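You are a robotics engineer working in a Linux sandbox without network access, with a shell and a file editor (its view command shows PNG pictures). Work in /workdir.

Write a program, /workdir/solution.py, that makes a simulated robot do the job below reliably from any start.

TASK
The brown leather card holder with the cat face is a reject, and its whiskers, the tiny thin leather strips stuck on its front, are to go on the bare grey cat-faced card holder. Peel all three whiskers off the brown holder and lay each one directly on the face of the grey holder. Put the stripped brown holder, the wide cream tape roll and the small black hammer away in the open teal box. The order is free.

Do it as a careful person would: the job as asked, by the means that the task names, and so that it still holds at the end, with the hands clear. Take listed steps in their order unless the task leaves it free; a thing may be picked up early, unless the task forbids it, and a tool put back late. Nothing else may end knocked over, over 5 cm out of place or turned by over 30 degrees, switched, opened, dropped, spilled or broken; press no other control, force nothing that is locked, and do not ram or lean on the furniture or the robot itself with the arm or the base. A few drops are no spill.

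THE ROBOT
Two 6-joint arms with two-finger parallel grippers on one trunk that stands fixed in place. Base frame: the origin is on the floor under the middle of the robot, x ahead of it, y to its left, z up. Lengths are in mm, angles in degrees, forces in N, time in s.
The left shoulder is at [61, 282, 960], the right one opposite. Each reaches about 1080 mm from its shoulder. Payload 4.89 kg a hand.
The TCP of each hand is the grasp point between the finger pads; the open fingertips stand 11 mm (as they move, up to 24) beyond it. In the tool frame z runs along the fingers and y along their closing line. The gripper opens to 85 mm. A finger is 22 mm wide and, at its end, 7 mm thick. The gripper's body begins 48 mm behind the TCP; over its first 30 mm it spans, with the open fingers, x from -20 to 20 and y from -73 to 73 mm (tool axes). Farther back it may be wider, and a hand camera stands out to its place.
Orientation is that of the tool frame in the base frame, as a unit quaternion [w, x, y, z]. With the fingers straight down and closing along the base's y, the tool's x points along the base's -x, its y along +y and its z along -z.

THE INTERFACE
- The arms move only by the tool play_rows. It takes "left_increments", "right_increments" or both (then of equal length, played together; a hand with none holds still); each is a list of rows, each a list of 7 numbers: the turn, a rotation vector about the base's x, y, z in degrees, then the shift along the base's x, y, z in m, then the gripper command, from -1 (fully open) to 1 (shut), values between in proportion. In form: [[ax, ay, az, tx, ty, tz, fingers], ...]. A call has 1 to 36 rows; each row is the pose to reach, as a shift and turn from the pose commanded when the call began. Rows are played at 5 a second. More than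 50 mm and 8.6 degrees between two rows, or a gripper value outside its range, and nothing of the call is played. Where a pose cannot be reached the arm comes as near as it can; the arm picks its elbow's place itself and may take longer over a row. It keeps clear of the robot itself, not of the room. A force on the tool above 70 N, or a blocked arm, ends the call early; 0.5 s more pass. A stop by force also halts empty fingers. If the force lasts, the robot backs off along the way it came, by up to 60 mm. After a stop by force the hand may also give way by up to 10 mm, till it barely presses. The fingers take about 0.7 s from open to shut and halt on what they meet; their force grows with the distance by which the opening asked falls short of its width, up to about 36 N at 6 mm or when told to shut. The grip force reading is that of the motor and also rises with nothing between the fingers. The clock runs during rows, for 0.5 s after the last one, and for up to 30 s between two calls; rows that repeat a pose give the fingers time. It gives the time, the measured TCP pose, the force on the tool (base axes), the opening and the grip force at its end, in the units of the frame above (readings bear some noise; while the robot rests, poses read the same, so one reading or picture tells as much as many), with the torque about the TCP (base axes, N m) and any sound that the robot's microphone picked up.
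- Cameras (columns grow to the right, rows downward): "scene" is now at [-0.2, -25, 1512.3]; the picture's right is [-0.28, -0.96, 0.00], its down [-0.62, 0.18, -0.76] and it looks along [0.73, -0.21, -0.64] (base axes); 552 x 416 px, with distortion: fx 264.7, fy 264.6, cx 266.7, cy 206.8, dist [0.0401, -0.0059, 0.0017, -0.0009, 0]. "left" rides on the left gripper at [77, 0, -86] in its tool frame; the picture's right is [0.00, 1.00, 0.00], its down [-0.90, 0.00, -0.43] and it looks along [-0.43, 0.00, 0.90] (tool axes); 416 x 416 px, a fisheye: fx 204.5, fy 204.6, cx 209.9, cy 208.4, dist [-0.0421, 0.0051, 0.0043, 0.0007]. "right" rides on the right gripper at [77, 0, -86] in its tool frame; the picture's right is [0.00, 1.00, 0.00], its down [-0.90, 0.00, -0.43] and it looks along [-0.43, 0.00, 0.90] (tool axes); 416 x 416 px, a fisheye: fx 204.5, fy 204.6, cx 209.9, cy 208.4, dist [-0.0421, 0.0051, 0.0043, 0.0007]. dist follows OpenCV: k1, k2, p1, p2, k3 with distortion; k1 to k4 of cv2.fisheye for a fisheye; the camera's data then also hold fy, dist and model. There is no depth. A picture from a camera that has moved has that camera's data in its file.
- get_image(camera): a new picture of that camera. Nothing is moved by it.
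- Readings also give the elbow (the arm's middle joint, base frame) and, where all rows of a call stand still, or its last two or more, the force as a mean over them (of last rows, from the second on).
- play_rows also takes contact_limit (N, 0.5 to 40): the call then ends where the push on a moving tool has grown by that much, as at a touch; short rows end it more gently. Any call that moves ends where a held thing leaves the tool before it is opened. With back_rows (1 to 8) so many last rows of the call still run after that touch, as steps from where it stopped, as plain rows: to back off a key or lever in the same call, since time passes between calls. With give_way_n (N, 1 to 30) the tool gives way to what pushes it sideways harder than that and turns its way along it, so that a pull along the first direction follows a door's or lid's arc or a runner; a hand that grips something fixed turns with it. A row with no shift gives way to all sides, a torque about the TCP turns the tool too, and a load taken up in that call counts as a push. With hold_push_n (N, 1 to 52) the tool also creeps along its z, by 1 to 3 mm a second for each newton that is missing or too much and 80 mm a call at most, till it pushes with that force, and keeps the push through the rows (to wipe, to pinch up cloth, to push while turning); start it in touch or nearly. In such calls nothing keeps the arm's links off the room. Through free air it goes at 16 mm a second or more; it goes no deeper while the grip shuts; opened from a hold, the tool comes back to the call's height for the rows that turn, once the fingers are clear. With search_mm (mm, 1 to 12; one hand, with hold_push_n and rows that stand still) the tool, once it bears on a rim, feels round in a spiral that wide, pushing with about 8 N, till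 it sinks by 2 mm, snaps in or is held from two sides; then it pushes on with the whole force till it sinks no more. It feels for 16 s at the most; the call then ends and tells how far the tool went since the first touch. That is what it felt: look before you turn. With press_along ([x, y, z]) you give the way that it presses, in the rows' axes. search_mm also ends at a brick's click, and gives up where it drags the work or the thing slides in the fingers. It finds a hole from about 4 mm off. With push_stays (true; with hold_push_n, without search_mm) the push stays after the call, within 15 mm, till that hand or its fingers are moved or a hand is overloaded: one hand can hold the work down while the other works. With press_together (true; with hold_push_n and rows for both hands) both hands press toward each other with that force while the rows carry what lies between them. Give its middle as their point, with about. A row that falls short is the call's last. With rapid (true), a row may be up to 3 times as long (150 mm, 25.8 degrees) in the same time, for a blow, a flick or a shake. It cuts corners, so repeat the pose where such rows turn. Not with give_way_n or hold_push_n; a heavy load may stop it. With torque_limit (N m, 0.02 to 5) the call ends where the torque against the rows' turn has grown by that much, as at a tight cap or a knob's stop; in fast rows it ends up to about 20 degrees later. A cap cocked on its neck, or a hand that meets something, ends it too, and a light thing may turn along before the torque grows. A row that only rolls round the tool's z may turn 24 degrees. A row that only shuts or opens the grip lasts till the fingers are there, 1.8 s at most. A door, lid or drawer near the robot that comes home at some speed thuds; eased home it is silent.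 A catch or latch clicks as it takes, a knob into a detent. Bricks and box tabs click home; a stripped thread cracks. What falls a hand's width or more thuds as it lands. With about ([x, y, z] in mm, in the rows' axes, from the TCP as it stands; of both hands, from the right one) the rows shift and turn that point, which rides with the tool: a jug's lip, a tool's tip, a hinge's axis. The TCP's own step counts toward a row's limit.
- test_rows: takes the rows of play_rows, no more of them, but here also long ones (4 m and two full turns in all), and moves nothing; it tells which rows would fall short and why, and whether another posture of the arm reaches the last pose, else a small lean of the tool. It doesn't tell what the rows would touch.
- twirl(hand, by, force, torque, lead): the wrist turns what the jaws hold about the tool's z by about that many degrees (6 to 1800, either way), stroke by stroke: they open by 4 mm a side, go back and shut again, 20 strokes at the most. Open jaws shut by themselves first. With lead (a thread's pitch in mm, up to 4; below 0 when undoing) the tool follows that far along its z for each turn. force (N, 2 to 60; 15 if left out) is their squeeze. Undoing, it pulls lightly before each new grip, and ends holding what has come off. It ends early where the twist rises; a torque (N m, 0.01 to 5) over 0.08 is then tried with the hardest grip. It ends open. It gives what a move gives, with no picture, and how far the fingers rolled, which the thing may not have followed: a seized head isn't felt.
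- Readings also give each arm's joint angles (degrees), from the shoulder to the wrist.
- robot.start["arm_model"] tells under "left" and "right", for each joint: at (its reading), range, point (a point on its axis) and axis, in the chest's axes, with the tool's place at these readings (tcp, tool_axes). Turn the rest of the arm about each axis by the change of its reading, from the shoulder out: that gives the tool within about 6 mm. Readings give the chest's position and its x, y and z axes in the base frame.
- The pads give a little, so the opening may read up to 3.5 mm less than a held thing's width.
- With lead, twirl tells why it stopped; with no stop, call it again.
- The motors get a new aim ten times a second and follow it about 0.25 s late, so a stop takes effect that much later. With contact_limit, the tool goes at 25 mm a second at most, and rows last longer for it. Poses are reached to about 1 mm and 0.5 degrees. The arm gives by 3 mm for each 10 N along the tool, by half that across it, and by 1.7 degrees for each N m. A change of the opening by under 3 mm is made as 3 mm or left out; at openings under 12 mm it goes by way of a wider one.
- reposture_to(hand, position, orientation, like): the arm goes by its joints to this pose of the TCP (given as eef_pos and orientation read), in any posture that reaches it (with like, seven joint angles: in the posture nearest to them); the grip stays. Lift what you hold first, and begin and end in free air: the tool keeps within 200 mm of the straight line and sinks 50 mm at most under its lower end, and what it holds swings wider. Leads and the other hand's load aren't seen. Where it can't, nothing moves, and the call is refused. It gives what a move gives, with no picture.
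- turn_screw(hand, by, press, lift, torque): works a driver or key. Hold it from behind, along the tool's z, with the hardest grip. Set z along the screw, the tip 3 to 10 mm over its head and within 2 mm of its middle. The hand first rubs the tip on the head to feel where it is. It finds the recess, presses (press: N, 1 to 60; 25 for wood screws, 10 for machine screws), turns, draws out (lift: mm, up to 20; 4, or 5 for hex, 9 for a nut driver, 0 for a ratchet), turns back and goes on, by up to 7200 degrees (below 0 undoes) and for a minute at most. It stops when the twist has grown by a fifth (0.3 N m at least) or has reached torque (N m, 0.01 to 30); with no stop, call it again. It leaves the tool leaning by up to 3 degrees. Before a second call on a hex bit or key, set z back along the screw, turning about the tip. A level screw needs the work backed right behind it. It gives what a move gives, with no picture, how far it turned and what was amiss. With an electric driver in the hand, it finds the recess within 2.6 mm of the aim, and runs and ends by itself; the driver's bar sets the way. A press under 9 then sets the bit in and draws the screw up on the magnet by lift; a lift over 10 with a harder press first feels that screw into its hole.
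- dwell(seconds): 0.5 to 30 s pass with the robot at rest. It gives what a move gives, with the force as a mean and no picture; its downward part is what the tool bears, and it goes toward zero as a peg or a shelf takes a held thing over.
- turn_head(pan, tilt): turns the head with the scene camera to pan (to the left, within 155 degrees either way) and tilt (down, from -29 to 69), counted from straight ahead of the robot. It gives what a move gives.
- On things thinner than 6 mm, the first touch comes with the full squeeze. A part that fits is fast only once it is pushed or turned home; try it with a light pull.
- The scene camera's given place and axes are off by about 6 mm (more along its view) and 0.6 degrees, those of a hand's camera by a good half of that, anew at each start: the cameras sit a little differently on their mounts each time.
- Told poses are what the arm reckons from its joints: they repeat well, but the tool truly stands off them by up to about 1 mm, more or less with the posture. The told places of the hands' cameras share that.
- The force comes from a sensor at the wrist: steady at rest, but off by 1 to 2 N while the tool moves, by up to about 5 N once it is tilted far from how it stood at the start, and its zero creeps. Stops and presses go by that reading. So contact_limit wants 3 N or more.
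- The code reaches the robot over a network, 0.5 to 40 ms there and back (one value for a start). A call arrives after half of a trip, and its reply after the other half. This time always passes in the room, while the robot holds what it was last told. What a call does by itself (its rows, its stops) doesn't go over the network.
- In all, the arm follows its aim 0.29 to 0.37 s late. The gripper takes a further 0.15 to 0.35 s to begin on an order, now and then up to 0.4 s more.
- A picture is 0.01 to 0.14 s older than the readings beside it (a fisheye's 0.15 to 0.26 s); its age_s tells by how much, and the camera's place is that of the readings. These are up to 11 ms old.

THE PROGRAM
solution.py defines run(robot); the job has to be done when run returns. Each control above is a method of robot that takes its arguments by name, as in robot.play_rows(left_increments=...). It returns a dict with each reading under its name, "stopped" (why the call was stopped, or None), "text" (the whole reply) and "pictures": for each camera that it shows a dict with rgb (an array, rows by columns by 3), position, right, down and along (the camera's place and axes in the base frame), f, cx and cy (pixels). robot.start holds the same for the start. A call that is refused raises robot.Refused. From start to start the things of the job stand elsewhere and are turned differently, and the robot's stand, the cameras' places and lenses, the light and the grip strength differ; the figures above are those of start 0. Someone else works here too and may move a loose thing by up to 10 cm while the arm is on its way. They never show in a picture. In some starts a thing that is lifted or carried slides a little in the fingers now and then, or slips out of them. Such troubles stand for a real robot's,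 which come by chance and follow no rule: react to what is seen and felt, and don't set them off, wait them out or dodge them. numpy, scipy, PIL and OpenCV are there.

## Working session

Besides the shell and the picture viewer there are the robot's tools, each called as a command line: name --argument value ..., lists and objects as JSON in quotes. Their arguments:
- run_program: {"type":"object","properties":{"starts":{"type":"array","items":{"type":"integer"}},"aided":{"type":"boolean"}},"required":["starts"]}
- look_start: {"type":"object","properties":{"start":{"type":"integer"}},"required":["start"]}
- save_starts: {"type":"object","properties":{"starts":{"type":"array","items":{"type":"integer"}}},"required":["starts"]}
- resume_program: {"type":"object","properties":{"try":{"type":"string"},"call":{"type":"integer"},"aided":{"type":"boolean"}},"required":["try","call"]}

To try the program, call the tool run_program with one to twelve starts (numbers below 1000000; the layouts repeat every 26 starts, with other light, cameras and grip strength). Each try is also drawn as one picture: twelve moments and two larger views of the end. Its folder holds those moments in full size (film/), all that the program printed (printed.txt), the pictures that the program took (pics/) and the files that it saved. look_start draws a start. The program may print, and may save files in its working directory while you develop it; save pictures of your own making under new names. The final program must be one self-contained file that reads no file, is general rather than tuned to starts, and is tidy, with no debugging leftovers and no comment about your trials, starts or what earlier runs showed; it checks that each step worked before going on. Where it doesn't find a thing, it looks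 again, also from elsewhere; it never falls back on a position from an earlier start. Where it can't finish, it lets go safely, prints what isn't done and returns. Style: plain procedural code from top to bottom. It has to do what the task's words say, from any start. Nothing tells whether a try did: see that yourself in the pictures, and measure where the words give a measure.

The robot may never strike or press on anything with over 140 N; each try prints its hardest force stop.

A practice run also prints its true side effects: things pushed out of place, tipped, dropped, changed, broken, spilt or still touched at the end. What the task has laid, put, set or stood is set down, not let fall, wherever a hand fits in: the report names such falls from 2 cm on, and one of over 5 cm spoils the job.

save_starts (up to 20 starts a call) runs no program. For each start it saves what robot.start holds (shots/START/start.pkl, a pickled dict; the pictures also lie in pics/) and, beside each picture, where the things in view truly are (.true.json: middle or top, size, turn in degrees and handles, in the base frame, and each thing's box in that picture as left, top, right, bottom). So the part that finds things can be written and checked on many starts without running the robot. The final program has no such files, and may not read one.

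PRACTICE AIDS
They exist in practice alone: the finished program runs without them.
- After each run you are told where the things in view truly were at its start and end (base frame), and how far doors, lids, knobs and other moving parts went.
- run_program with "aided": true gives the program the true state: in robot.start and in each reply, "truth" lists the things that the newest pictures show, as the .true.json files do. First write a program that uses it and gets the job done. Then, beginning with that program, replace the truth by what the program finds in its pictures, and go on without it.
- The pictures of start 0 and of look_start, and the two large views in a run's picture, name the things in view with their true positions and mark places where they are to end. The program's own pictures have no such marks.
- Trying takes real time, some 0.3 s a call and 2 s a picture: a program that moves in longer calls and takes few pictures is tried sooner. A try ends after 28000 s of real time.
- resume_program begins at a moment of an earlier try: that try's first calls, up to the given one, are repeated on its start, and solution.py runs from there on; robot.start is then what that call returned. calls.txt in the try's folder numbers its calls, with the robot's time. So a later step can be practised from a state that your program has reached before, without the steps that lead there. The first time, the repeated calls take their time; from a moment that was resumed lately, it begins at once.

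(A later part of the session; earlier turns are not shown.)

View /workdir/v.png

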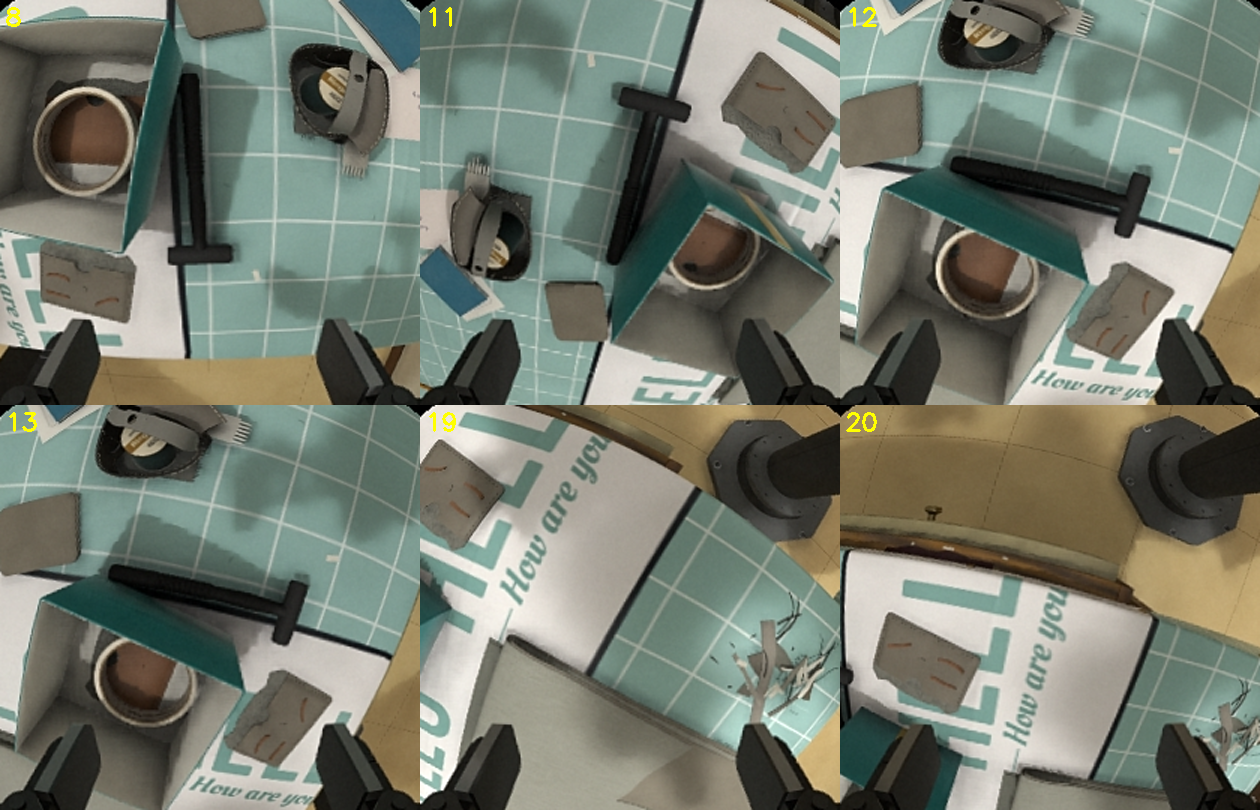

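```bash
cd /workdir; wc -l dev/p*.py dev/d9_debug.py; cat dev/p1_head.py
```

```text
  244 dev/p1_head.py
  146 dev/p2a_cam.py
  254 dev/p2b_find.py
  275 dev/p3_plan.py
  608 dev/p4_job.py
   42 dev/d9_debug.py
 1569 total
"""Moves the three whiskers from the brown card holder to the grey one, then puts
the brown holder, the tape roll and the hammer into the teal box.

Lengths are in mm and angles in degrees. A pose is a 4 x 4 matrix in the base frame.
"""
import functools
import itertools

import cv2
import numpy as np
from scipy.optimize import least_squares
from scipy.spatial.transform import Rotation

# The bench and the things on it.
BENCH = 750.0                    # height of the bench top
FACE = 4.5                       # a card holder's face over the bench
WHISKER_LENGTH = 26.0
TAPE_OUTER, TAPE_INNER, TAPE_HEIGHT = 44.0, 38.5, 19.0
HAMMER_LENGTH, HEAD_LENGTH, HEAD_THICKNESS = 160.0, 55.0, 17.0
BOX_INNER, BOX_OUTER, BOX_FLOOR, BOX_RIM = 62.0, 65.5, 4.0, 97.0

# The arms: an elbow arm with an offset wrist.
HANDS = ("right", "left")
SIDE = {"left": 1.0, "right": -1.0}
SHOULDER = {"left": np.array([60.0, 420.0, 960.0]), "right": np.array([60.0, -420.0, 960.0])}
WRIST_ASIDE, WRIST_AHEAD, WRIST_TO_TCP = 133.3, 99.7, 242.1
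STRETCH_MIN, STRETCH_MAX, TWIST_MAX = 150.0, 806.0, 171.0
ROBOT_FRONT = 180.0              # what shows nearer than this is the robot's own stand
CAMERA_IN_TOOL = np.array([77.0, 0.0, -86.0])
OPEN = 85.0                      # the fingers' full opening
TRAVEL = BENCH + 170.0           # TCP height at which an empty hand clears everything nearby
LOW = BENCH + 48.0               # TCP height at which it clears everything but the box
HOVER = 36.0                     # height of the fingertips over a holder for a last look
HEAP = 55.0                      # how far over the box's floor a thing may come to rest on the others
OVER_RIM = BOX_RIM + 26.0        # the lift that takes a thing from the box's floor to above its rim
HEMMED = 1000.0                  # the cost of a grasp for which the fingers have no room
ROCKS = (5.0, 9.0)               # how far the hand rocks to peel a whisker, at the first and the second try

# Two ways to pinch a whisker: the opening on the way down, and the openings that show the whisker held.
BY_ENDS = dict(wide=36.0, held=(23.5, 29.0))
BY_SIDES = dict(wide=14.0, held=(1.2, 6.5))

UP = np.array([0.0, 0.0, 1.0])
now = {}                         # the robot, its last reading and what is known so far


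class Trouble(Exception):
    """A step that could not be carried out."""


# ---------------------------------------------------------------- poses

def shift(x=0.0, y=0.0, z=0.0):
    pose = np.eye(4)
    pose[:3, 3] = x, y, z
    return pose


def turn(axis, angle):
    pose = np.eye(4)
    i, j = {"x": (1, 2), "y": (2, 0), "z": (0, 1)}[axis]
    c, s = np.cos(np.radians(angle)), np.sin(np.radians(angle))
    pose[i, i], pose[i, j], pose[j, i], pose[j, j] = c, -s, s, c
    return pose


def on_bench(x, y, yaw):
    return shift(x, y, BENCH) @ turn("z", yaw)


def yaw_of(pose):
    return np.degrees(np.arctan2(pose[1, 0], pose[0, 0]))


def pointing_down(yaw, pitch=0.0, roll=0.0):
    """Fingers down, the camera behind them as seen along yaw; pitch swings the fingers ahead."""
    return turn("z", yaw) @ turn("x", roll) @ turn("y", 180.0 - pitch)


def raised(pose, height):
    return shift(z=height) @ pose


def at_height(pose, z):
    return raised(pose, z - pose[2, 3])


def carry(poses, points):
    """Points given in the frame of each pose, in the frame that the poses are given in."""
    return points @ np.swapaxes(poses[..., :3, :3], -1, -2) + poses[..., None, :3, 3]


def places_in(pose, points):
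    """The x and the y of points of any array shape in the frame of a pose."""
    return np.moveaxis((points - pose[:3, 3]) @ pose[:3, :2], -1, 0)


def unit(vectors):
    return vectors / np.linalg.norm(vectors, axis=-1, keepdims=True)


def apart(a, b):
    return np.linalg.norm(a[:2, 3] - b[:2, 3])


def tilt_of(poses):
    return np.degrees(np.arccos(np.clip(-poses[..., 2, 2], -1.0, 1.0)))


# ---------------------------------------------------------------- the arm's shape

def wrist_axis(hand, position, along):
    """The axis of the last joint but one, and how far the arm is stretched to reach it."""
    wrist = position - WRIST_TO_TCP * along - SHOULDER[hand]
    radius = np.maximum(np.hypot(wrist[..., 0], wrist[..., 1]), WRIST_ASIDE)
    heading = np.arctan2(wrist[..., 1], wrist[..., 0]) + SIDE[hand] * np.arcsin(WRIST_ASIDE / radius)
    across = np.stack([-np.sin(heading), np.cos(heading), 0.0 * heading], -1)
    axis = unit(np.cross(along, across))
    return axis, np.linalg.norm(wrist + SIDE[hand] * WRIST_ASIDE * across - WRIST_AHEAD * axis, axis=-1)


def posture(hand, poses):
    """The arm's stretch and the twist of its last joint at these tool poses."""
    along, ahead = poses[..., :3, 2], -poses[..., :3, 0]
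    axis, stretch = wrist_axis(hand, poses[..., :3, 3], along)
    sine = np.sum(np.cross(ahead, axis) * along, -1)
    return stretch, np.degrees(np.arctan2(sine, np.sum(ahead * axis, -1)))


def twist_between(hand, start, poses):
    return np.abs(posture(hand, poses)[1] - posture(hand, start)[1])


def reachable(hand, poses, spare=0.0):
    stretch, twist = posture(hand, poses)
    return (stretch > STRETCH_MIN + spare) & (stretch < STRETCH_MAX - spare) & (np.abs(twist) < TWIST_MAX - spare / 2)


def fingertip(width):
    """How far the fingertips stand beyond the TCP at this opening."""
    return np.sqrt(57.5 ** 2 - (width / 2 - 5.7) ** 2) - 33.0


@functools.lru_cache
def hand_outline(width):
    """Points on the outside of the fingers, the gripper's body and the camera, in the tool frame."""
    tip, half = fingertip(width), width / 2
    elbow = (14.0, 62.0 + width * 0.08, -64.0 - width * 0.28)
    finger = [(11.0, half + 7.5, tip), (11.0, half + 13.0, tip - 34.0), (14.0, half + 31.5, tip - 50.0), elbow,
              (14.0, 55.0, -100.0)]
    link = [(20.0, half + 10.0, tip - 42.0), (20.0, 20.0, -66.0), (30.0, 38.0, -66.0), (32.0, 32.0, -240.0)]
    points = []
    for chain in (finger, link):
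        for a, b in zip(chain, chain[1:]):
            points += list(np.linspace(a, b, 6))
    points = [p * (sx, sy, 1) for p in points for sx in (1, -1) for sy in (1, -1)]
    for along in (0.0, 0.35):
        points += [CAMERA_IN_TOOL * (1 - along, 1, 1) + corner
                   for corner in itertools.product((-16, 16), (-22, 22), (-30, 10))]
    return np.unique(np.round(points, 1), axis=0)


# ---------------------------------------------------------------- moving

def tool(hand):
    """The measured pose of a hand's TCP."""
    w, x, y, z = now["reading"][hand + "_orientation"]
    pose = shift(*now["reading"][hand + "_eef_pos"])
    pose[:3, :3] = Rotation.from_quat([x, y, z, w]).as_matrix()
    return pose


def opening(hand):
    return now["reading"][hand + "_width"]


def play(hand, poses, **options):
    """Plays one call's worth of poses; returns why it stopped, or None."""
    start = now["aim"][hand]
    grip = float(np.clip(1.0 - 2.0 * now["width"][hand] / OPEN, -1.0, 1.0))
    rows = []
    for pose in poses:
        spin = Rotation.from_matrix(pose[:3, :3] @ start[:3, :3].T).as_rotvec(degrees=True)
        rows.append([*spin.tolist(), *((pose[:3, 3] - start[:3, 3]) / 1000.0).tolist(), grip])
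    try:
        now["reading"] = reading = now["robot"].play_rows(**{hand + "_increments": rows}, **options)
    except now["robot"].Refused as refusal:
        raise Trouble(refusal) from refusal
    astray = np.linalg.norm(tool(hand)[:3, 3] - poses[-1][:3, 3]) > 4.0
    now["aim"][hand] = tool(hand) if reading["stopped"] or astray or "hold_push_n" in options else poses[-1]
    return reading["stopped"]


def way_between(hand, start, goal):
    """Closely spaced poses along a straight line; a long turn keeps within the last joint's range."""
    t = np.linspace(0.0, 1.0, 400)[:, None]
    poses = np.tile(np.eye(4), (len(t), 1, 1))
    poses[:, :3, 3] = (1 - t) * start[:3, 3] + t * goal[:3, 3]
    first, last = posture(hand, start)[1], posture(hand, goal)[1]
    if abs(last - first) < 45.0:
        spin = Rotation.from_matrix(goal[:3, :3] @ start[:3, :3].T).as_rotvec()
        poses[:, :3, :3] = Rotation.from_rotvec(t * spin).as_matrix() @ start[:3, :3]
    else:
        along = unit((1 - t) * start[:3, 2] + t * goal[:3, 2])
        axis = wrist_axis(hand, poses[:, :3, 3], along)[0]
        twist = np.radians((1 - t) * first + t * last)
        back = -(np.cos(twist) * axis + np.sin(twist) * np.cross(axis, along))
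        poses[:, :3, :3] = np.stack([back, np.cross(along, back), along], -1)
    return poses


def go(hand, *goals, width=None, step=40.0, settle=0, **options):
    """Moves through the goals, at most step mm a row; returns why it stopped, or None."""
    if width is not None:
        now["width"][hand] = width
    rows, start = [], now["aim"][hand]
    for goal in goals:
        poses = way_between(hand, start, goal)
        spins = Rotation.from_matrix(poses[1:, :3, :3] @ np.swapaxes(poses[:-1, :3, :3], 1, 2)).magnitude()
        lengths = np.linalg.norm(np.diff(poses[:, :3, 3], axis=0), axis=1)
        effort = np.cumsum(np.maximum(np.degrees(spins) / 7.5, lengths / step) + 1e-9)
        marks = np.linspace(0.0, effort[-1], int(np.ceil(effort[-1])) + 1)[1:-1]
        rows += list(poses[np.searchsorted(effort, marks) + 1]) + [goal]
        start = goal
    rows += [start] * settle
    for part in np.array_split(np.array(rows), int(np.ceil(len(rows) / 22))):
        stopped = play(hand, part, **options)
        if stopped:
            return stopped
    return None


def set_fingers(hand, width):
    now["width"][hand] = width
    return play(hand, [now["aim"][hand]] * 6)


def touch(hand, goal, step=1.5, force=3.0):
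    """Moves slowly towards the goal; tells whether it met something on the way."""
    return go(hand, goal, step=step, contact_limit=force) is not None


def press(hand, force):
    play(hand, [now["aim"][hand]] * 5, hold_push_n=force)
```

```bash
cd /workdir; cat dev/p4_job.py | head -520
```

```text
# ---------------------------------------------------------------- getting about

def move(hand, *goals, **options):
    stopped = go(hand, *goals, **options)
    if stopped:
        raise Trouble(stopped)


def shifted_along_arm(hand, poses, distances):
    """Copies of the poses, moved level away from the shoulder by each of the distances."""
    poses = np.repeat(poses[..., None, :, :], len(distances), -3)
    poses[..., :2, 3] += np.asarray(distances)[:, None] * unit(poses[..., :2, 3] - SHOULDER[hand][:2])
    return poses


def within_reach(hand, pose):
    poses = shifted_along_arm(hand, pose, sorted(range(-300, 300, 5), key=abs))
    stretch = posture(hand, poses)[0]
    return poses[np.argmax((stretch > STRETCH_MIN) & (stretch < STRETCH_MAX))]


def route(hand, goal, width, lowest):
    """The poses that lead up and across to a goal: no lower than told, and high enough to clear the box."""
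    start = now["aim"][hand]
    for height in np.arange(lowest, max(lowest, TRAVEL) + 61.0, 20.0):
        up, over = (within_reach(hand, at_height(pose, max(pose[2, 3], height))) for pose in (start, goal))
        if room_outside(way_between(hand, up, over)[::12], max(width, now["width"][hand])).min() > 8.0:
            break
    return [up] * bool(up[2, 3] > start[2, 3] + 1.0), [over] * bool(over[2, 3] > goal[2, 3] + 1.0)


def travel(hand, goal, width=None, lowest=TRAVEL, settle=3, step=40.0):
    """Goes up, across and down to the goal; the fingers open no wider before they are up."""
    width = now["width"][hand] if width is None else width
    up, over = route(hand, goal, width, lowest)
    if up and width > now["width"][hand]:
        move(hand, up.pop(), step=step)
    move(hand, *up, *over, goal, width=width, settle=settle, step=step)


def bring(hand, goal, lowest):
    """Eases the load off its ground and takes it to the goal by the direct way."""
    start = now["aim"][hand]
    up, over = route(hand, goal, now["width"][hand], lowest)
    easing = [raised(start, 3.0), raised(start, 10.0)] if start[2, 3] < LOW - 10.0 else []
    move(hand, *easing, *up, *over, goal, step=45.0, settle=2)
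    check_hold()


def park(hand):
    travel(hand, shift(530.0, SIDE[hand] * 500.0, BENCH + 400.0) @ pointing_down(0.0), OPEN, settle=0)


def use(hand):
    """Clears the way for a hand and, the first time, finds how its camera sits from views of the bench."""
    if now["hand"] != hand:
        park(HANDS[hand == HANDS[0]])
        now["hand"] = hand
    if hand not in now["surveys"]:
        near, far = now["survey line"]
        views = []
        for part, height, twist, pitch in ((0.1, 280, -80, 0), (1.0, 280, 80, 0), (0.5, 230, 0, 10),
                                           (0.2, 200, -40, 0), (0.7, 260, -130, 0), (0.3, 260, 130, 0)):
            views.append(look_at(near + part * (far - near), height, twist, pitch))
            if len(views) >= 4 and calibrate(views):
                break
        now["surveys"][hand] = views


# ---------------------------------------------------------------- looking

def look():
    hand = now["hand"]
    now["views"].append(as_view(hand, now["robot"].get_image(camera=hand)["pictures"][hand]))
    return now["views"][-1]


def viewpoint(target, height, yaw, pitch):
    """The tool pose that puts the camera at this height, with the target in clear view beside the fingers."""
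    pose = pointing_down(yaw, pitch)
    eye = on_bench(*target[:2], yaw) @ shift(-height * np.tan(np.radians(pitch + 10.0)), 0.0, height)
    pose[:3, 3] = eye[:3, 3] - pose[:3, :3] @ CAMERA_IN_TOOL
    return pose


def look_at(target, height, twist=None, pitch=0):
    """Takes a picture of a point on the bench from above, as nearly as the arm allows."""
    hand = now["hand"]
    twist = posture(hand, now["aim"][hand])[1] if twist is None else twist
    pulls = np.array([0, -20, 20, -50, 50, -90, 90, -140, 140, -200, -300, -450])
    choices = list(itertools.product((0, 40, 110), range(0, 360, 15), (-15, 0, 10, 20, 30)))
    poses = shifted_along_arm(hand, np.array([viewpoint(target, height + more, *rest) for more, *rest in choices]), pulls)
    costs = (np.array([0.5 * more + abs(lean - pitch) for more, _, lean in choices])[:, None] + 0.6 * np.abs(pulls)
             + 0.2 * np.abs(posture(hand, poses)[1] - twist) + np.where(reachable(hand, poses, 12.0), 0.0, np.inf))
    for pose in poses.reshape(-1, 4, 4)[np.argsort(costs.ravel())]:
        if room_outside(pose, OPEN) > 15.0:
            travel(hand, pose, OPEN)
            return look()


def sightings(name, views):
    """Where these views seem to show a thing, the best match first."""
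    found = []
    for view in views:
        eye = camera_pose(view)
        ahead = np.clip((BENCH - eye[2, 3]) / min(eye[2, 2], -0.5) * (0.5 if view["fisheye"] else 1.0), 0.0, None)
        centre = np.r_[(eye[:3, 3] + ahead * eye[:3, 2])[:2], BENCH]
        found.append(spot(view, name, centre, min(1.4 * (eye[2, 3] - BENCH), 600.0)))
    return [pose for pose, match in sorted(found, key=lambda fit: -fit[1])
            if match > 0.68 * SURE[name] and pose[0, 3] > ROBOT_FRONT]


def follow(name, leads, height):
    """Looks from close above at places where a thing may be; gives the view that shows it for sure, or None."""
    tried = []
    while leads and len(tried) < 5:
        lead = leads.pop(0)
        looks = sum(apart(lead, other) < 40.0 for other in tried)
        if looks < 2:
            tried.append(lead)
            twist = (posture(now["hand"], now["aim"][now["hand"]])[1] + 270.0) % 360.0 - 180.0 if looks else None
            view = look_at(lead[:3, 3], height, twist)
            pose, match = spot(view, name, lead[:3, 3], 130.0)
            if match > SURE[name] and apart(pose, lead) < 50.0:
                now[name] = pose
                return view
            leads = sightings(name, [view]) + leads
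    return None


def locate(name, height=260.0):
    """Finds a thing from close above: where it was, where pictures hint at it, or else all over the bench."""
    hand, known = now["hand"], [now[other][:3, 3] for other in (name, "box", "brown holder") if other in now]
    view = follow(name, [now[name]] if name in now else sightings(name, now["views"][:3] + now["views"][3:][-4:]), height)
    lookouts = [np.array([x, y, BENCH]) for x in (420, 660, 900) for y in range(-720, 721, 240)
                if 300.0 < np.hypot(x, y - SHOULDER[hand][1]) < 1050.0]
    lookouts = sorted(lookouts, key=lambda point: np.linalg.norm(point - (known or [tool(hand)[:3, 3]])[0]))[:9]
    while view is None and lookouts:
        view = follow(name, sightings(name, [look_at(lookouts.pop(0), 380.0)]), height)
    if view is None:
        raise Trouble(f"the {name} is nowhere to be seen")
    return view


def moved_by(name, pose):
    """How far the ends of a thing stand off their known places at this pose."""
    if SHAPES[name][1] == 1:
        return apart(pose, now[name])
    return np.abs(carry(pose, STRIP * 4) - carry(now[name], STRIP * 4)).max()


def stayed_put(name, view, slack):
    """Tells whether the part of a thing that a view shows is where it was."""
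    pose, match = fit_outline(view, name, now[name], 0.3)
    return match > 0.6 and moved_by(name, pose) < slack


def still_there(name, view, slack):
    """Updates a thing's pose from a view that shows enough of it; tells whether it has stayed put."""
    pose, match = fit_outline(view, name, now[name])
    if match < SURE[name] or apart(pose, now[name]) > 5.0:
        other, better = spot(view, name, now[name][:3, 3], 125.0)
        if better > match + 0.05:
            pose, match = other, better
    if match < 0.78 * SURE[name]:
        if stayed_put(name, view, 4.0):
            return True
        raise Trouble(f"the {name} is not where it was")
    moved, now[name] = moved_by(name, pose), pose
    return moved < slack


def look_past(name, hover, width, **options):
    """Goes near a pose that hovers over a thing, but to where the fingers don't hide the thing, and looks."""
    hand = now["hand"]
    middle = now[name][:3, 3] + SHAPES[name][0] * UP
    poses = np.array([shift(x, y) @ hover for x in range(-150, 151, 10) for y in range(-150, 151, 10)])
    x, y, z = (carry(np.linalg.inv(poses), middle[None])[:, 0] - CAMERA_IN_TOOL).T
    hidden = np.maximum(np.degrees(np.arctan2(-x, z)) - 19.0, 0.0) + np.maximum(np.degrees(np.arctan2(np.abs(y), z)) - 15.0, 0.0)
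    costs = hidden + 0.05 * np.linalg.norm(poses[:, :2, 3] - hover[:2, 3], axis=1)
    travel(hand, poses[cheapest(hand, poses, costs, BY_ENDS["wide"], "the " + name)], width, **options)
    return look()


# ---------------------------------------------------------------- the whiskers

def whiskers_on_brown(first_side):
    """Looks at the brown holder's face from close by and from three sides."""
    hand, name = now["hand"], "brown holder"
    locate(name)
    poses = []
    for side in range(first_side, first_side + 360, 120):
        options = [viewpoint(now[name][:3, 3], height, yaw_of(now[name]) + side + more, 28)
                   for height in (90, 110) for more in (0, 20, -20, 40, -40)]
        poses += [pose for pose in options if reachable(hand, pose, 6.0) and room_outside(pose, OPEN) > 15.0][:1]
    backwards = posture(hand, now["aim"][hand])[1] > 0.0
    seen = []
    for pose in sorted(poses, key=lambda pose: posture(hand, pose)[1], reverse=bool(backwards)):
        travel(hand, pose, OPEN, lowest=LOW + 25.0)
        view = look()
        if not still_there(name, view, 20.0):
            raise Trouble("the brown holder was moved")
        seen.append((view, now[name]))
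    if len(seen) < 2:
        raise Trouble("the brown holder can't be seen from close by")
    calibrate(now["surveys"][hand] + [view for view, _ in seen])
    return stuck_whiskers(seen)


def whiskers_on_grey():
    """The whiskers that lie well on the grey holder's face and those that lie askew, in its frame."""
    view = locate("grey holder", 150.0)
    laid, askew = [], []
    for whisker in laid_whiskers(view, now["grey holder"]):
        clear = gaps_to(whisker, points_of(laid) + list(NOSE), WHISKER_LENGTH / 2 - 2.0, 0.5) > 0.0
        (laid if clear and inside_face(whisker) > -1.0 else askew).append(whisker)
    return laid, askew


def dropped_whiskers():
    """Searches the bench outwards from the holders; gives the first whisker that two views agree on."""
    brown, grey = now["brown holder"][:3, 3], now["grey holder"][:3, 3]
    middle = on_bench(*((brown + grey) / 2)[:2], np.degrees(np.arctan2(*(grey - brown)[1::-1])))
    spots = [(0, 0), (-85, 0), (85, 0), (0, 85), (0, -85)] + list(circle(210.0)[::6])
    for target in carry(middle, np.insert(np.array(spots, float), 2, 0.0, axis=1)):
        for whisker in fallen_whiskers(look_at(target, 160.0), target, 120.0):
            placed = now["bench"] @ whisker
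            misses = sum(apart(placed, failed) < 20.0 for failed in now["failed"])
            if misses < 4 and inside_face(np.linalg.inv(now["grey holder"]) @ placed) < -1.0:
                for again in fallen_whiskers(look_at(placed[:3, 3], 140.0), placed[:3, 3], 45.0):
                    if gaps_to(whisker, [again[:3, 3]], 6.0, 3.0) < 0.0:
                        return [again]
    now["searches"] += 1
    raise Trouble("a whisker is nowhere to be seen")


def take_whisker(base, whiskers, others):
    """Pinches one of the whiskers with the fingertips on its ground; gives the way it is held."""
    hand = now["hand"]
    index, grip, grasp, rise = whisker_grasp(hand, base, whiskers, others)
    hover = raised(now[base] @ whiskers[index] @ grasp, HOVER)
    if base != "bench" and not still_there(base, look_past(base, hover, grip["wide"], lowest=LOW), 20.0):
        raise Trouble(f"the {base} was moved")
    pick = raised(now[base] @ whiskers.pop(index) @ grasp, rise)
    travel(hand, raised(pick, 7.0), grip["wide"], lowest=LOW, step=25.0, settle=1)
    now["failed"].append(pick)
    if not touch(hand, raised(pick, -9.0)) or tool(hand)[2, 3] > pick[2, 3] + 2.5:
        raise Trouble("the fingers found no level ground beside the whisker")
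    if grip is BY_ENDS:
        move(hand, raised(now["aim"][hand], fingertip(WHISKER_LENGTH) - fingertip(grip["wide"])))
        set_fingers(hand, WHISKER_LENGTH - 5.0)
    else:
        for width in (8.0, 0.0):
            press(hand, 3.5)
            set_fingers(hand, width)
    take_up("whisker", pick, grip["held"], carry(np.linalg.inv(grasp), STRIP))
    if base != "bench":
        peel(base)
    return grip, grasp


def peel(base):
    """Rocks the hand over the fingertip nearer the holder's middle and lifts; checks that the holder stays behind."""
    hand = now["hand"]
    start, width = now["aim"][hand], opening(hand)
    side = np.sign((now[base][:3, 3] - start[:3, 3]) @ start[:3, 1])
    pivot = start @ shift(0.0, side * (width / 2 + 7.5), fingertip(width))
    for angle in ROCKS:
        rocked = pivot @ turn("x", side * angle) @ np.linalg.inv(pivot) @ start
        if room_outside(rocked, width) < 2.0:
            rocked = start
        move(hand, rocked, rocked, raised(rocked, 4.0), at_height(start, LOW), settle=1)
        check_hold()
        view, lifted = look(), tool(hand) @ np.linalg.inv(start) @ now[base]
        if fit_outline(view, base, lifted, 0.3)[1] < max(fit_outline(view, base, now[base], 0.3)[1], 0.5):
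            return
        touch(hand, start, step=3.0)
    raise Trouble(f"the whisker does not come off the {base}")


def lay_whisker(grip, grasp, laid):
    """Lays the pinched whisker down on the grey holder's face."""
    hand, name = now["hand"], "grey holder"
    for _ in range(3):
        drop = now[name] @ whisker_place(hand, grip, grasp, laid) @ grasp
        bring(hand, raised(drop, 7.0), LOW)
        if stayed_put(name, look(), 6.0):
            break
        if still_there(name, look_past(name, raised(drop, HOVER), None, lowest=LOW), 4.0):
            bring(hand, raised(drop, 7.0), LOW)
            break
    else:
        raise Trouble("the grey holder keeps moving")
    if not touch(hand, raised(drop, -4.0)):
        raise Trouble("the grey holder's face was not felt")
    move(hand, raised(now["aim"][hand], 0.8))
    release(hand, grip["wide"] - 1.0)
    move(hand, raised(now["aim"][hand], 12.0), step=4.0)


def move_whiskers():
    """Goes on until three whiskers are seen lying on the grey holder's face."""
    use(now["whisker hand"])
    stuck, due = [], None
    for round_ in range(14):
        laid, askew = whiskers_on_grey()
        if len(laid) >= 3 and not stuck:
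            now["stripped"] = True
            return
        if now["searches"] >= 2:
            break
        try:
            if len(laid) != due and "brown holder" not in now["stowed"]:
                due = None
                stuck = whiskers_on_brown(-90 + 60 * round_)[:3 - len(laid)]
                now["stripped"] = not stuck
            due = len(laid) + 1
            if stuck:
                hold = take_whisker("brown holder", stuck, [])
            elif askew:
                hold = take_whisker("grey holder", askew, laid)
            else:
                hold = take_whisker("bench", dropped_whiskers(), [])
            lay_whisker(*hold, laid)
        except Trouble as trouble:
            recover(trouble)
    raise Trouble("not all three whiskers lie on the grey holder")


# ---------------------------------------------------------------- holding and letting go

def take_up(name, pick, widths, body):
    """Notes what the fingers have closed on; a pick that gave no hold stays on the list of failed ones."""
    now["load"] = dict(name=name, origin=pick, widths=widths, body=body)
    check_hold()
    now["failed"].pop()


def holding():
    return now["load"]["widths"][0] < opening(now["hand"]) < now["load"]["widths"][1]


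def check_hold():
    if not holding():
        raise Trouble(f"the {now['load']['name']} is not between the fingers")


def release(hand, width):
    set_fingers(hand, width)
    now["load"] = None


def recover(trouble):
    """Sets down what is still in the fingers where it was taken from, and lifts the hand clear."""
    print("Trying again:", trouble)
    hand, load = now["hand"], now["load"]
    if load:
        set_fingers(hand, now["width"][hand])
        try:
            if holding() and np.linalg.norm(tool(hand)[:3, 3] - load["origin"][:3, 3]) > 10.0:
                travel(hand, raised(load["origin"], 20.0), lowest=max(tool(hand)[2, 3], LOW), settle=0)
                touch(hand, raised(load["origin"], -2.0), step=3.0)
        except Trouble as more:
            print("While setting it down:", more)
        release(hand, min(opening(hand) + 11.0, OPEN))
    go(hand, within_reach(hand, at_height(now["aim"][hand], max(now["aim"][hand][2, 3], TRAVEL))), step=25.0)


# ---------------------------------------------------------------- after a fall

def slide(start, end):
    """Sets the shut fingertips down on what lies at a point, or holds them there, and draws them to another."""
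    hand = now["hand"]
    poses = np.array([pinch(*start[:2], yaw, pitch, 0.0, 0.0, start[2])
                      for yaw in range(0, 360, 15) for pitch in range(0, 46, 15)])
    way = shift(*end - start)
    costs = tilt_of(poses) + np.where(reachable(hand, way @ poses, 4.0) & (room_outside(way @ poses, 0.0) > 8.0), 0.0, np.inf)
    pose = poses[cheapest(hand, poses, costs, 0.0, "a fallen thing")]
    travel(hand, raised(pose, 30.0), 0.0)
    touch(hand, pose, step=3.0)
    touch(hand, way @ now["aim"][hand], step=5.0, force=8.0)
    move(hand, raised(now["aim"][hand], 30.0), step=10.0)


def slide_clear(name):
    """Slides a thing that the fingers can't get around towards open ground."""
    ways = [on_bench(*now[name][:2, 3], yaw) for yaw in range(0, 360, 30)]
    way = min(ways, key=lambda way: clutter(way @ shift(80.0) @ turn("z", 90)) - 0.3 * apart(way @ shift(80.0), now["box"]))
    ahead = 0.0 if name == "hammer" else 20.0
    slide(*carry(way, np.array([(ahead, 0.0, 0.0), (ahead + 35.0, 0.0, 0.0)])))
    now["failed"].clear()


def topple():
    """Looks at the box's walls from outside, and wipes along one that is partly hidden by something leaning on it."""
    sides = [now["box"] @ turn("z", yaw) for yaw in range(0, 360, 90)]
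    covers = []
    for side in sides:
        wall = grid(side @ shift(BOX_OUTER, 0.0, 45.0) @ turn("y", 90), 30, 57, 3.0)
        level, seen = top_down(look_at((side @ shift(130.0))[:3, 3], 230.0), wall, "level")
        covers.append(np.mean(seen & (redness(level) > -0.15)))
    side = sides[np.argmax(covers)]
    away = -np.sign(places_in(side, now["grey holder"][:3, 3])[1])
    if max(covers) > 0.05:
        slide(*carry(side, np.array([(BOX_OUTER + 16.0, y * away, 12.0) for y in (-125.0, 105.0)])))


def slide_box_back(stood):
    """Pinches a wall of the box and slides it back towards where it stood before something fell against it."""
    hand, box = now["hand"], now["box"]
    way, spin = stood[:3, 3] - box[:3, 3], (yaw_of(stood) - yaw_of(box) + 45.0) % 90.0 - 45.0
    if np.linalg.norm(way) < 30.0 and abs(spin) < 18.0:
        return
    goal = shift(*way * min(40.0 / np.linalg.norm(way), 1.0)) @ box @ turn("z", np.clip(spin, -24.0, 24.0))
    grasps = np.array([turn("z", side) @ pinch(0.0, (BOX_INNER + BOX_OUTER) / 2, flip, pitch, 0.0, 3.0, BOX_RIM - 12.0)
                       for side in range(0, 360, 90) for flip in (0, 180) for pitch in (-20, 0, 20)])
    good = np.all([reachable(hand, poses, 6.0) for poses in (box @ grasps, goal @ grasps, raised(box @ grasps, 50.0))], 0)
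    for grasp in sorted(grasps[good], key=lambda grasp: tilt_of(grasp) + 0.1 * twist_between(hand, now["aim"][hand], box @ grasp)):
        travel(hand, raised(box @ grasp, 50.0), 20.0, lowest=TRAVEL)
        if not touch(hand, box @ grasp, step=4.0):
            set_fingers(hand, 0.0)
            touch(hand, goal @ grasp, step=4.0, force=12.0)
            set_fingers(hand, 20.0)
            move(hand, raised(now["aim"][hand], 50.0), step=15.0)
            locate("box", 290.0)
            return


# ---------------------------------------------------------------- into the box

def take(name):
    """Grips a thing in a way that lets it go into the box; gives that way."""
    hand = best_grasp(name, WAYS[name](), HANDS)[1]
    if hand != now["hand"]:
        use(hand)
        locate("box", 290.0)
        locate(name)
    ways = WAYS[name]()
    cost, hand, grasp, key = best_grasp(name, ways, [hand])
    if cost > HEMMED:
        slide_clear(name)
        raise Trouble(f"the fingers had no room around the {name}")
    now["failed"].append(now[name] @ grasp)
    travel(hand, raised(now[name] @ grasp, 60.0), ways["wide"])
    if not still_there(name, look(), 10.0):
        raise Trouble(f"the {name} was moved")
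    now["failed"][-1] = pick = now[name] @ grasp
    deepest = raised(pick, 0.0 if on_the_rim(now[name]) else -ways["feel"])
    if touch(hand, raised(pick, 12.0), step=5.0, force=6.0) or touch(hand, deepest, step=2.0):
        # The fingers reach farther as they close.
        open_, closed = (carry(pick, pad_corners(width))[:, 2].min() for width in (ways["wide"], np.mean(ways["held"])))
        if now["aim"][hand][2, 3] > pick[2, 3] + closed - open_ + ways["short"]:
            raise Trouble(f"the fingers came down on something beside the {name}")
        move(hand, raised(now["aim"][hand], max(open_ - closed - 0.8, 0.0)))
    set_fingers(hand, 0.0)
    take_up(name, pick, ways["held"], carry(np.linalg.inv(grasp), ways["body"]))
    return ways, grasp, key


def lower_into_box(name, ways, grasp, key):
    hand, lowest = now["hand"], now["load"]["origin"][2, 3] + OVER_RIM
    for _ in range(3):
        cost, drop = best_drop(hand, ways, grasp, key, now["aim"][hand], 0.0)
        if not np.isfinite(cost):
            nearer = stopover(hand, grasp, now["aim"][hand])
            if nearer is not None:
                bring(hand, raised(nearer, OVER_RIM), lowest)
                now["load"]["origin"], now[name] = nearer, nearer @ np.linalg.inv(grasp)
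            raise Trouble(f"the {name} won't go into the box as it is held")
        above = raised(drop, OVER_RIM)
        bring(hand, above, lowest)
        if stayed_put("box", look(), 3.0):
            break
        if still_there("box", look_past("box", above, None, lowest=above[2, 3]), 4.0):
            bring(hand, above, lowest)
            break
    else:
        raise Trouble("the box keeps moving")
    depths = np.arange(0.0, 11.0)
    lower = np.linalg.inv(now["box"]) @ np.array([raised(drop, -depth) for depth in depths])
    depth = np.max(depths * (room_inside(lower, hand_outline(ways["free"])) > 3.0))
    stopped = go(hand, raised(drop, -depth), step=4.0, contact_limit=3.0)
    if holding() and ways["leeway"] < tool(hand)[2, 3] - drop[2, 3] < HEAP:
        # What stands propped up in the box may settle under a light push.
        stopped = go(hand, raised(drop, -depth), step=4.0, contact_limit=6.0)
    if tool(hand)[2, 3] - drop[2, 3] > HEAP:
        go(hand, above, step=15.0)
        raise Trouble(f"the {name} did not get down into the box: {stopped}")
    for _ in range(3):
        release(hand, ways["free"])
        if opening(hand) > ways["free"] - 2.5:
            break
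        # The box's walls bar the fingers, and the box would come up with them.
        set_fingers(hand, 0.0)
        move(hand, raised(now["aim"][hand], 6.0), step=3.0)
    move(hand, above, step=15.0)


def shows_in_box(view, name):
    """The roll shows as a pale ring, the holder as a brown patch and the hammer as a long, unbroken dark line."""
    if name == "tape roll":
        fits = [spot(view, "tape roll in the box", now["box"][:3, 3] + height * UP, 24.0) for height in (6.0, 14.0, 26.0)]
        return max(match for _, match in fits) > 0.4
    level, seen = top_down(view, grid(raised(now["box"], BOX_RIM), 58, 58, 1.0), "level")
    if name == "brown holder":
        return np.sum(seen & (redness(level) > 0.25)) > 250
    pale, runs = np.percentile(level[seen, 0], 90), []
    for yaw in range(0, 180, 4):
        points = grid(turn("z", yaw) @ shift(z=BOX_RIM), 84, 40, 2.0)
        level, seen = top_down(view, carry(now["box"], points), "level")
        red = np.where(seen & (np.abs(points[..., :2]).max(-1) < 59.0), level[..., 0], pale)
        runs.append(cv2.dilate(cv2.blur(red, (3, 2)), np.ones((1, 55), np.uint8)).min())
    return min(runs) < pale - 0.95


def is_in_box(name, leads):
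    """Looks into the box, and for a thing where it may have fallen; notes where it lies if it is not inside."""
    view = locate("box", 290.0)
```

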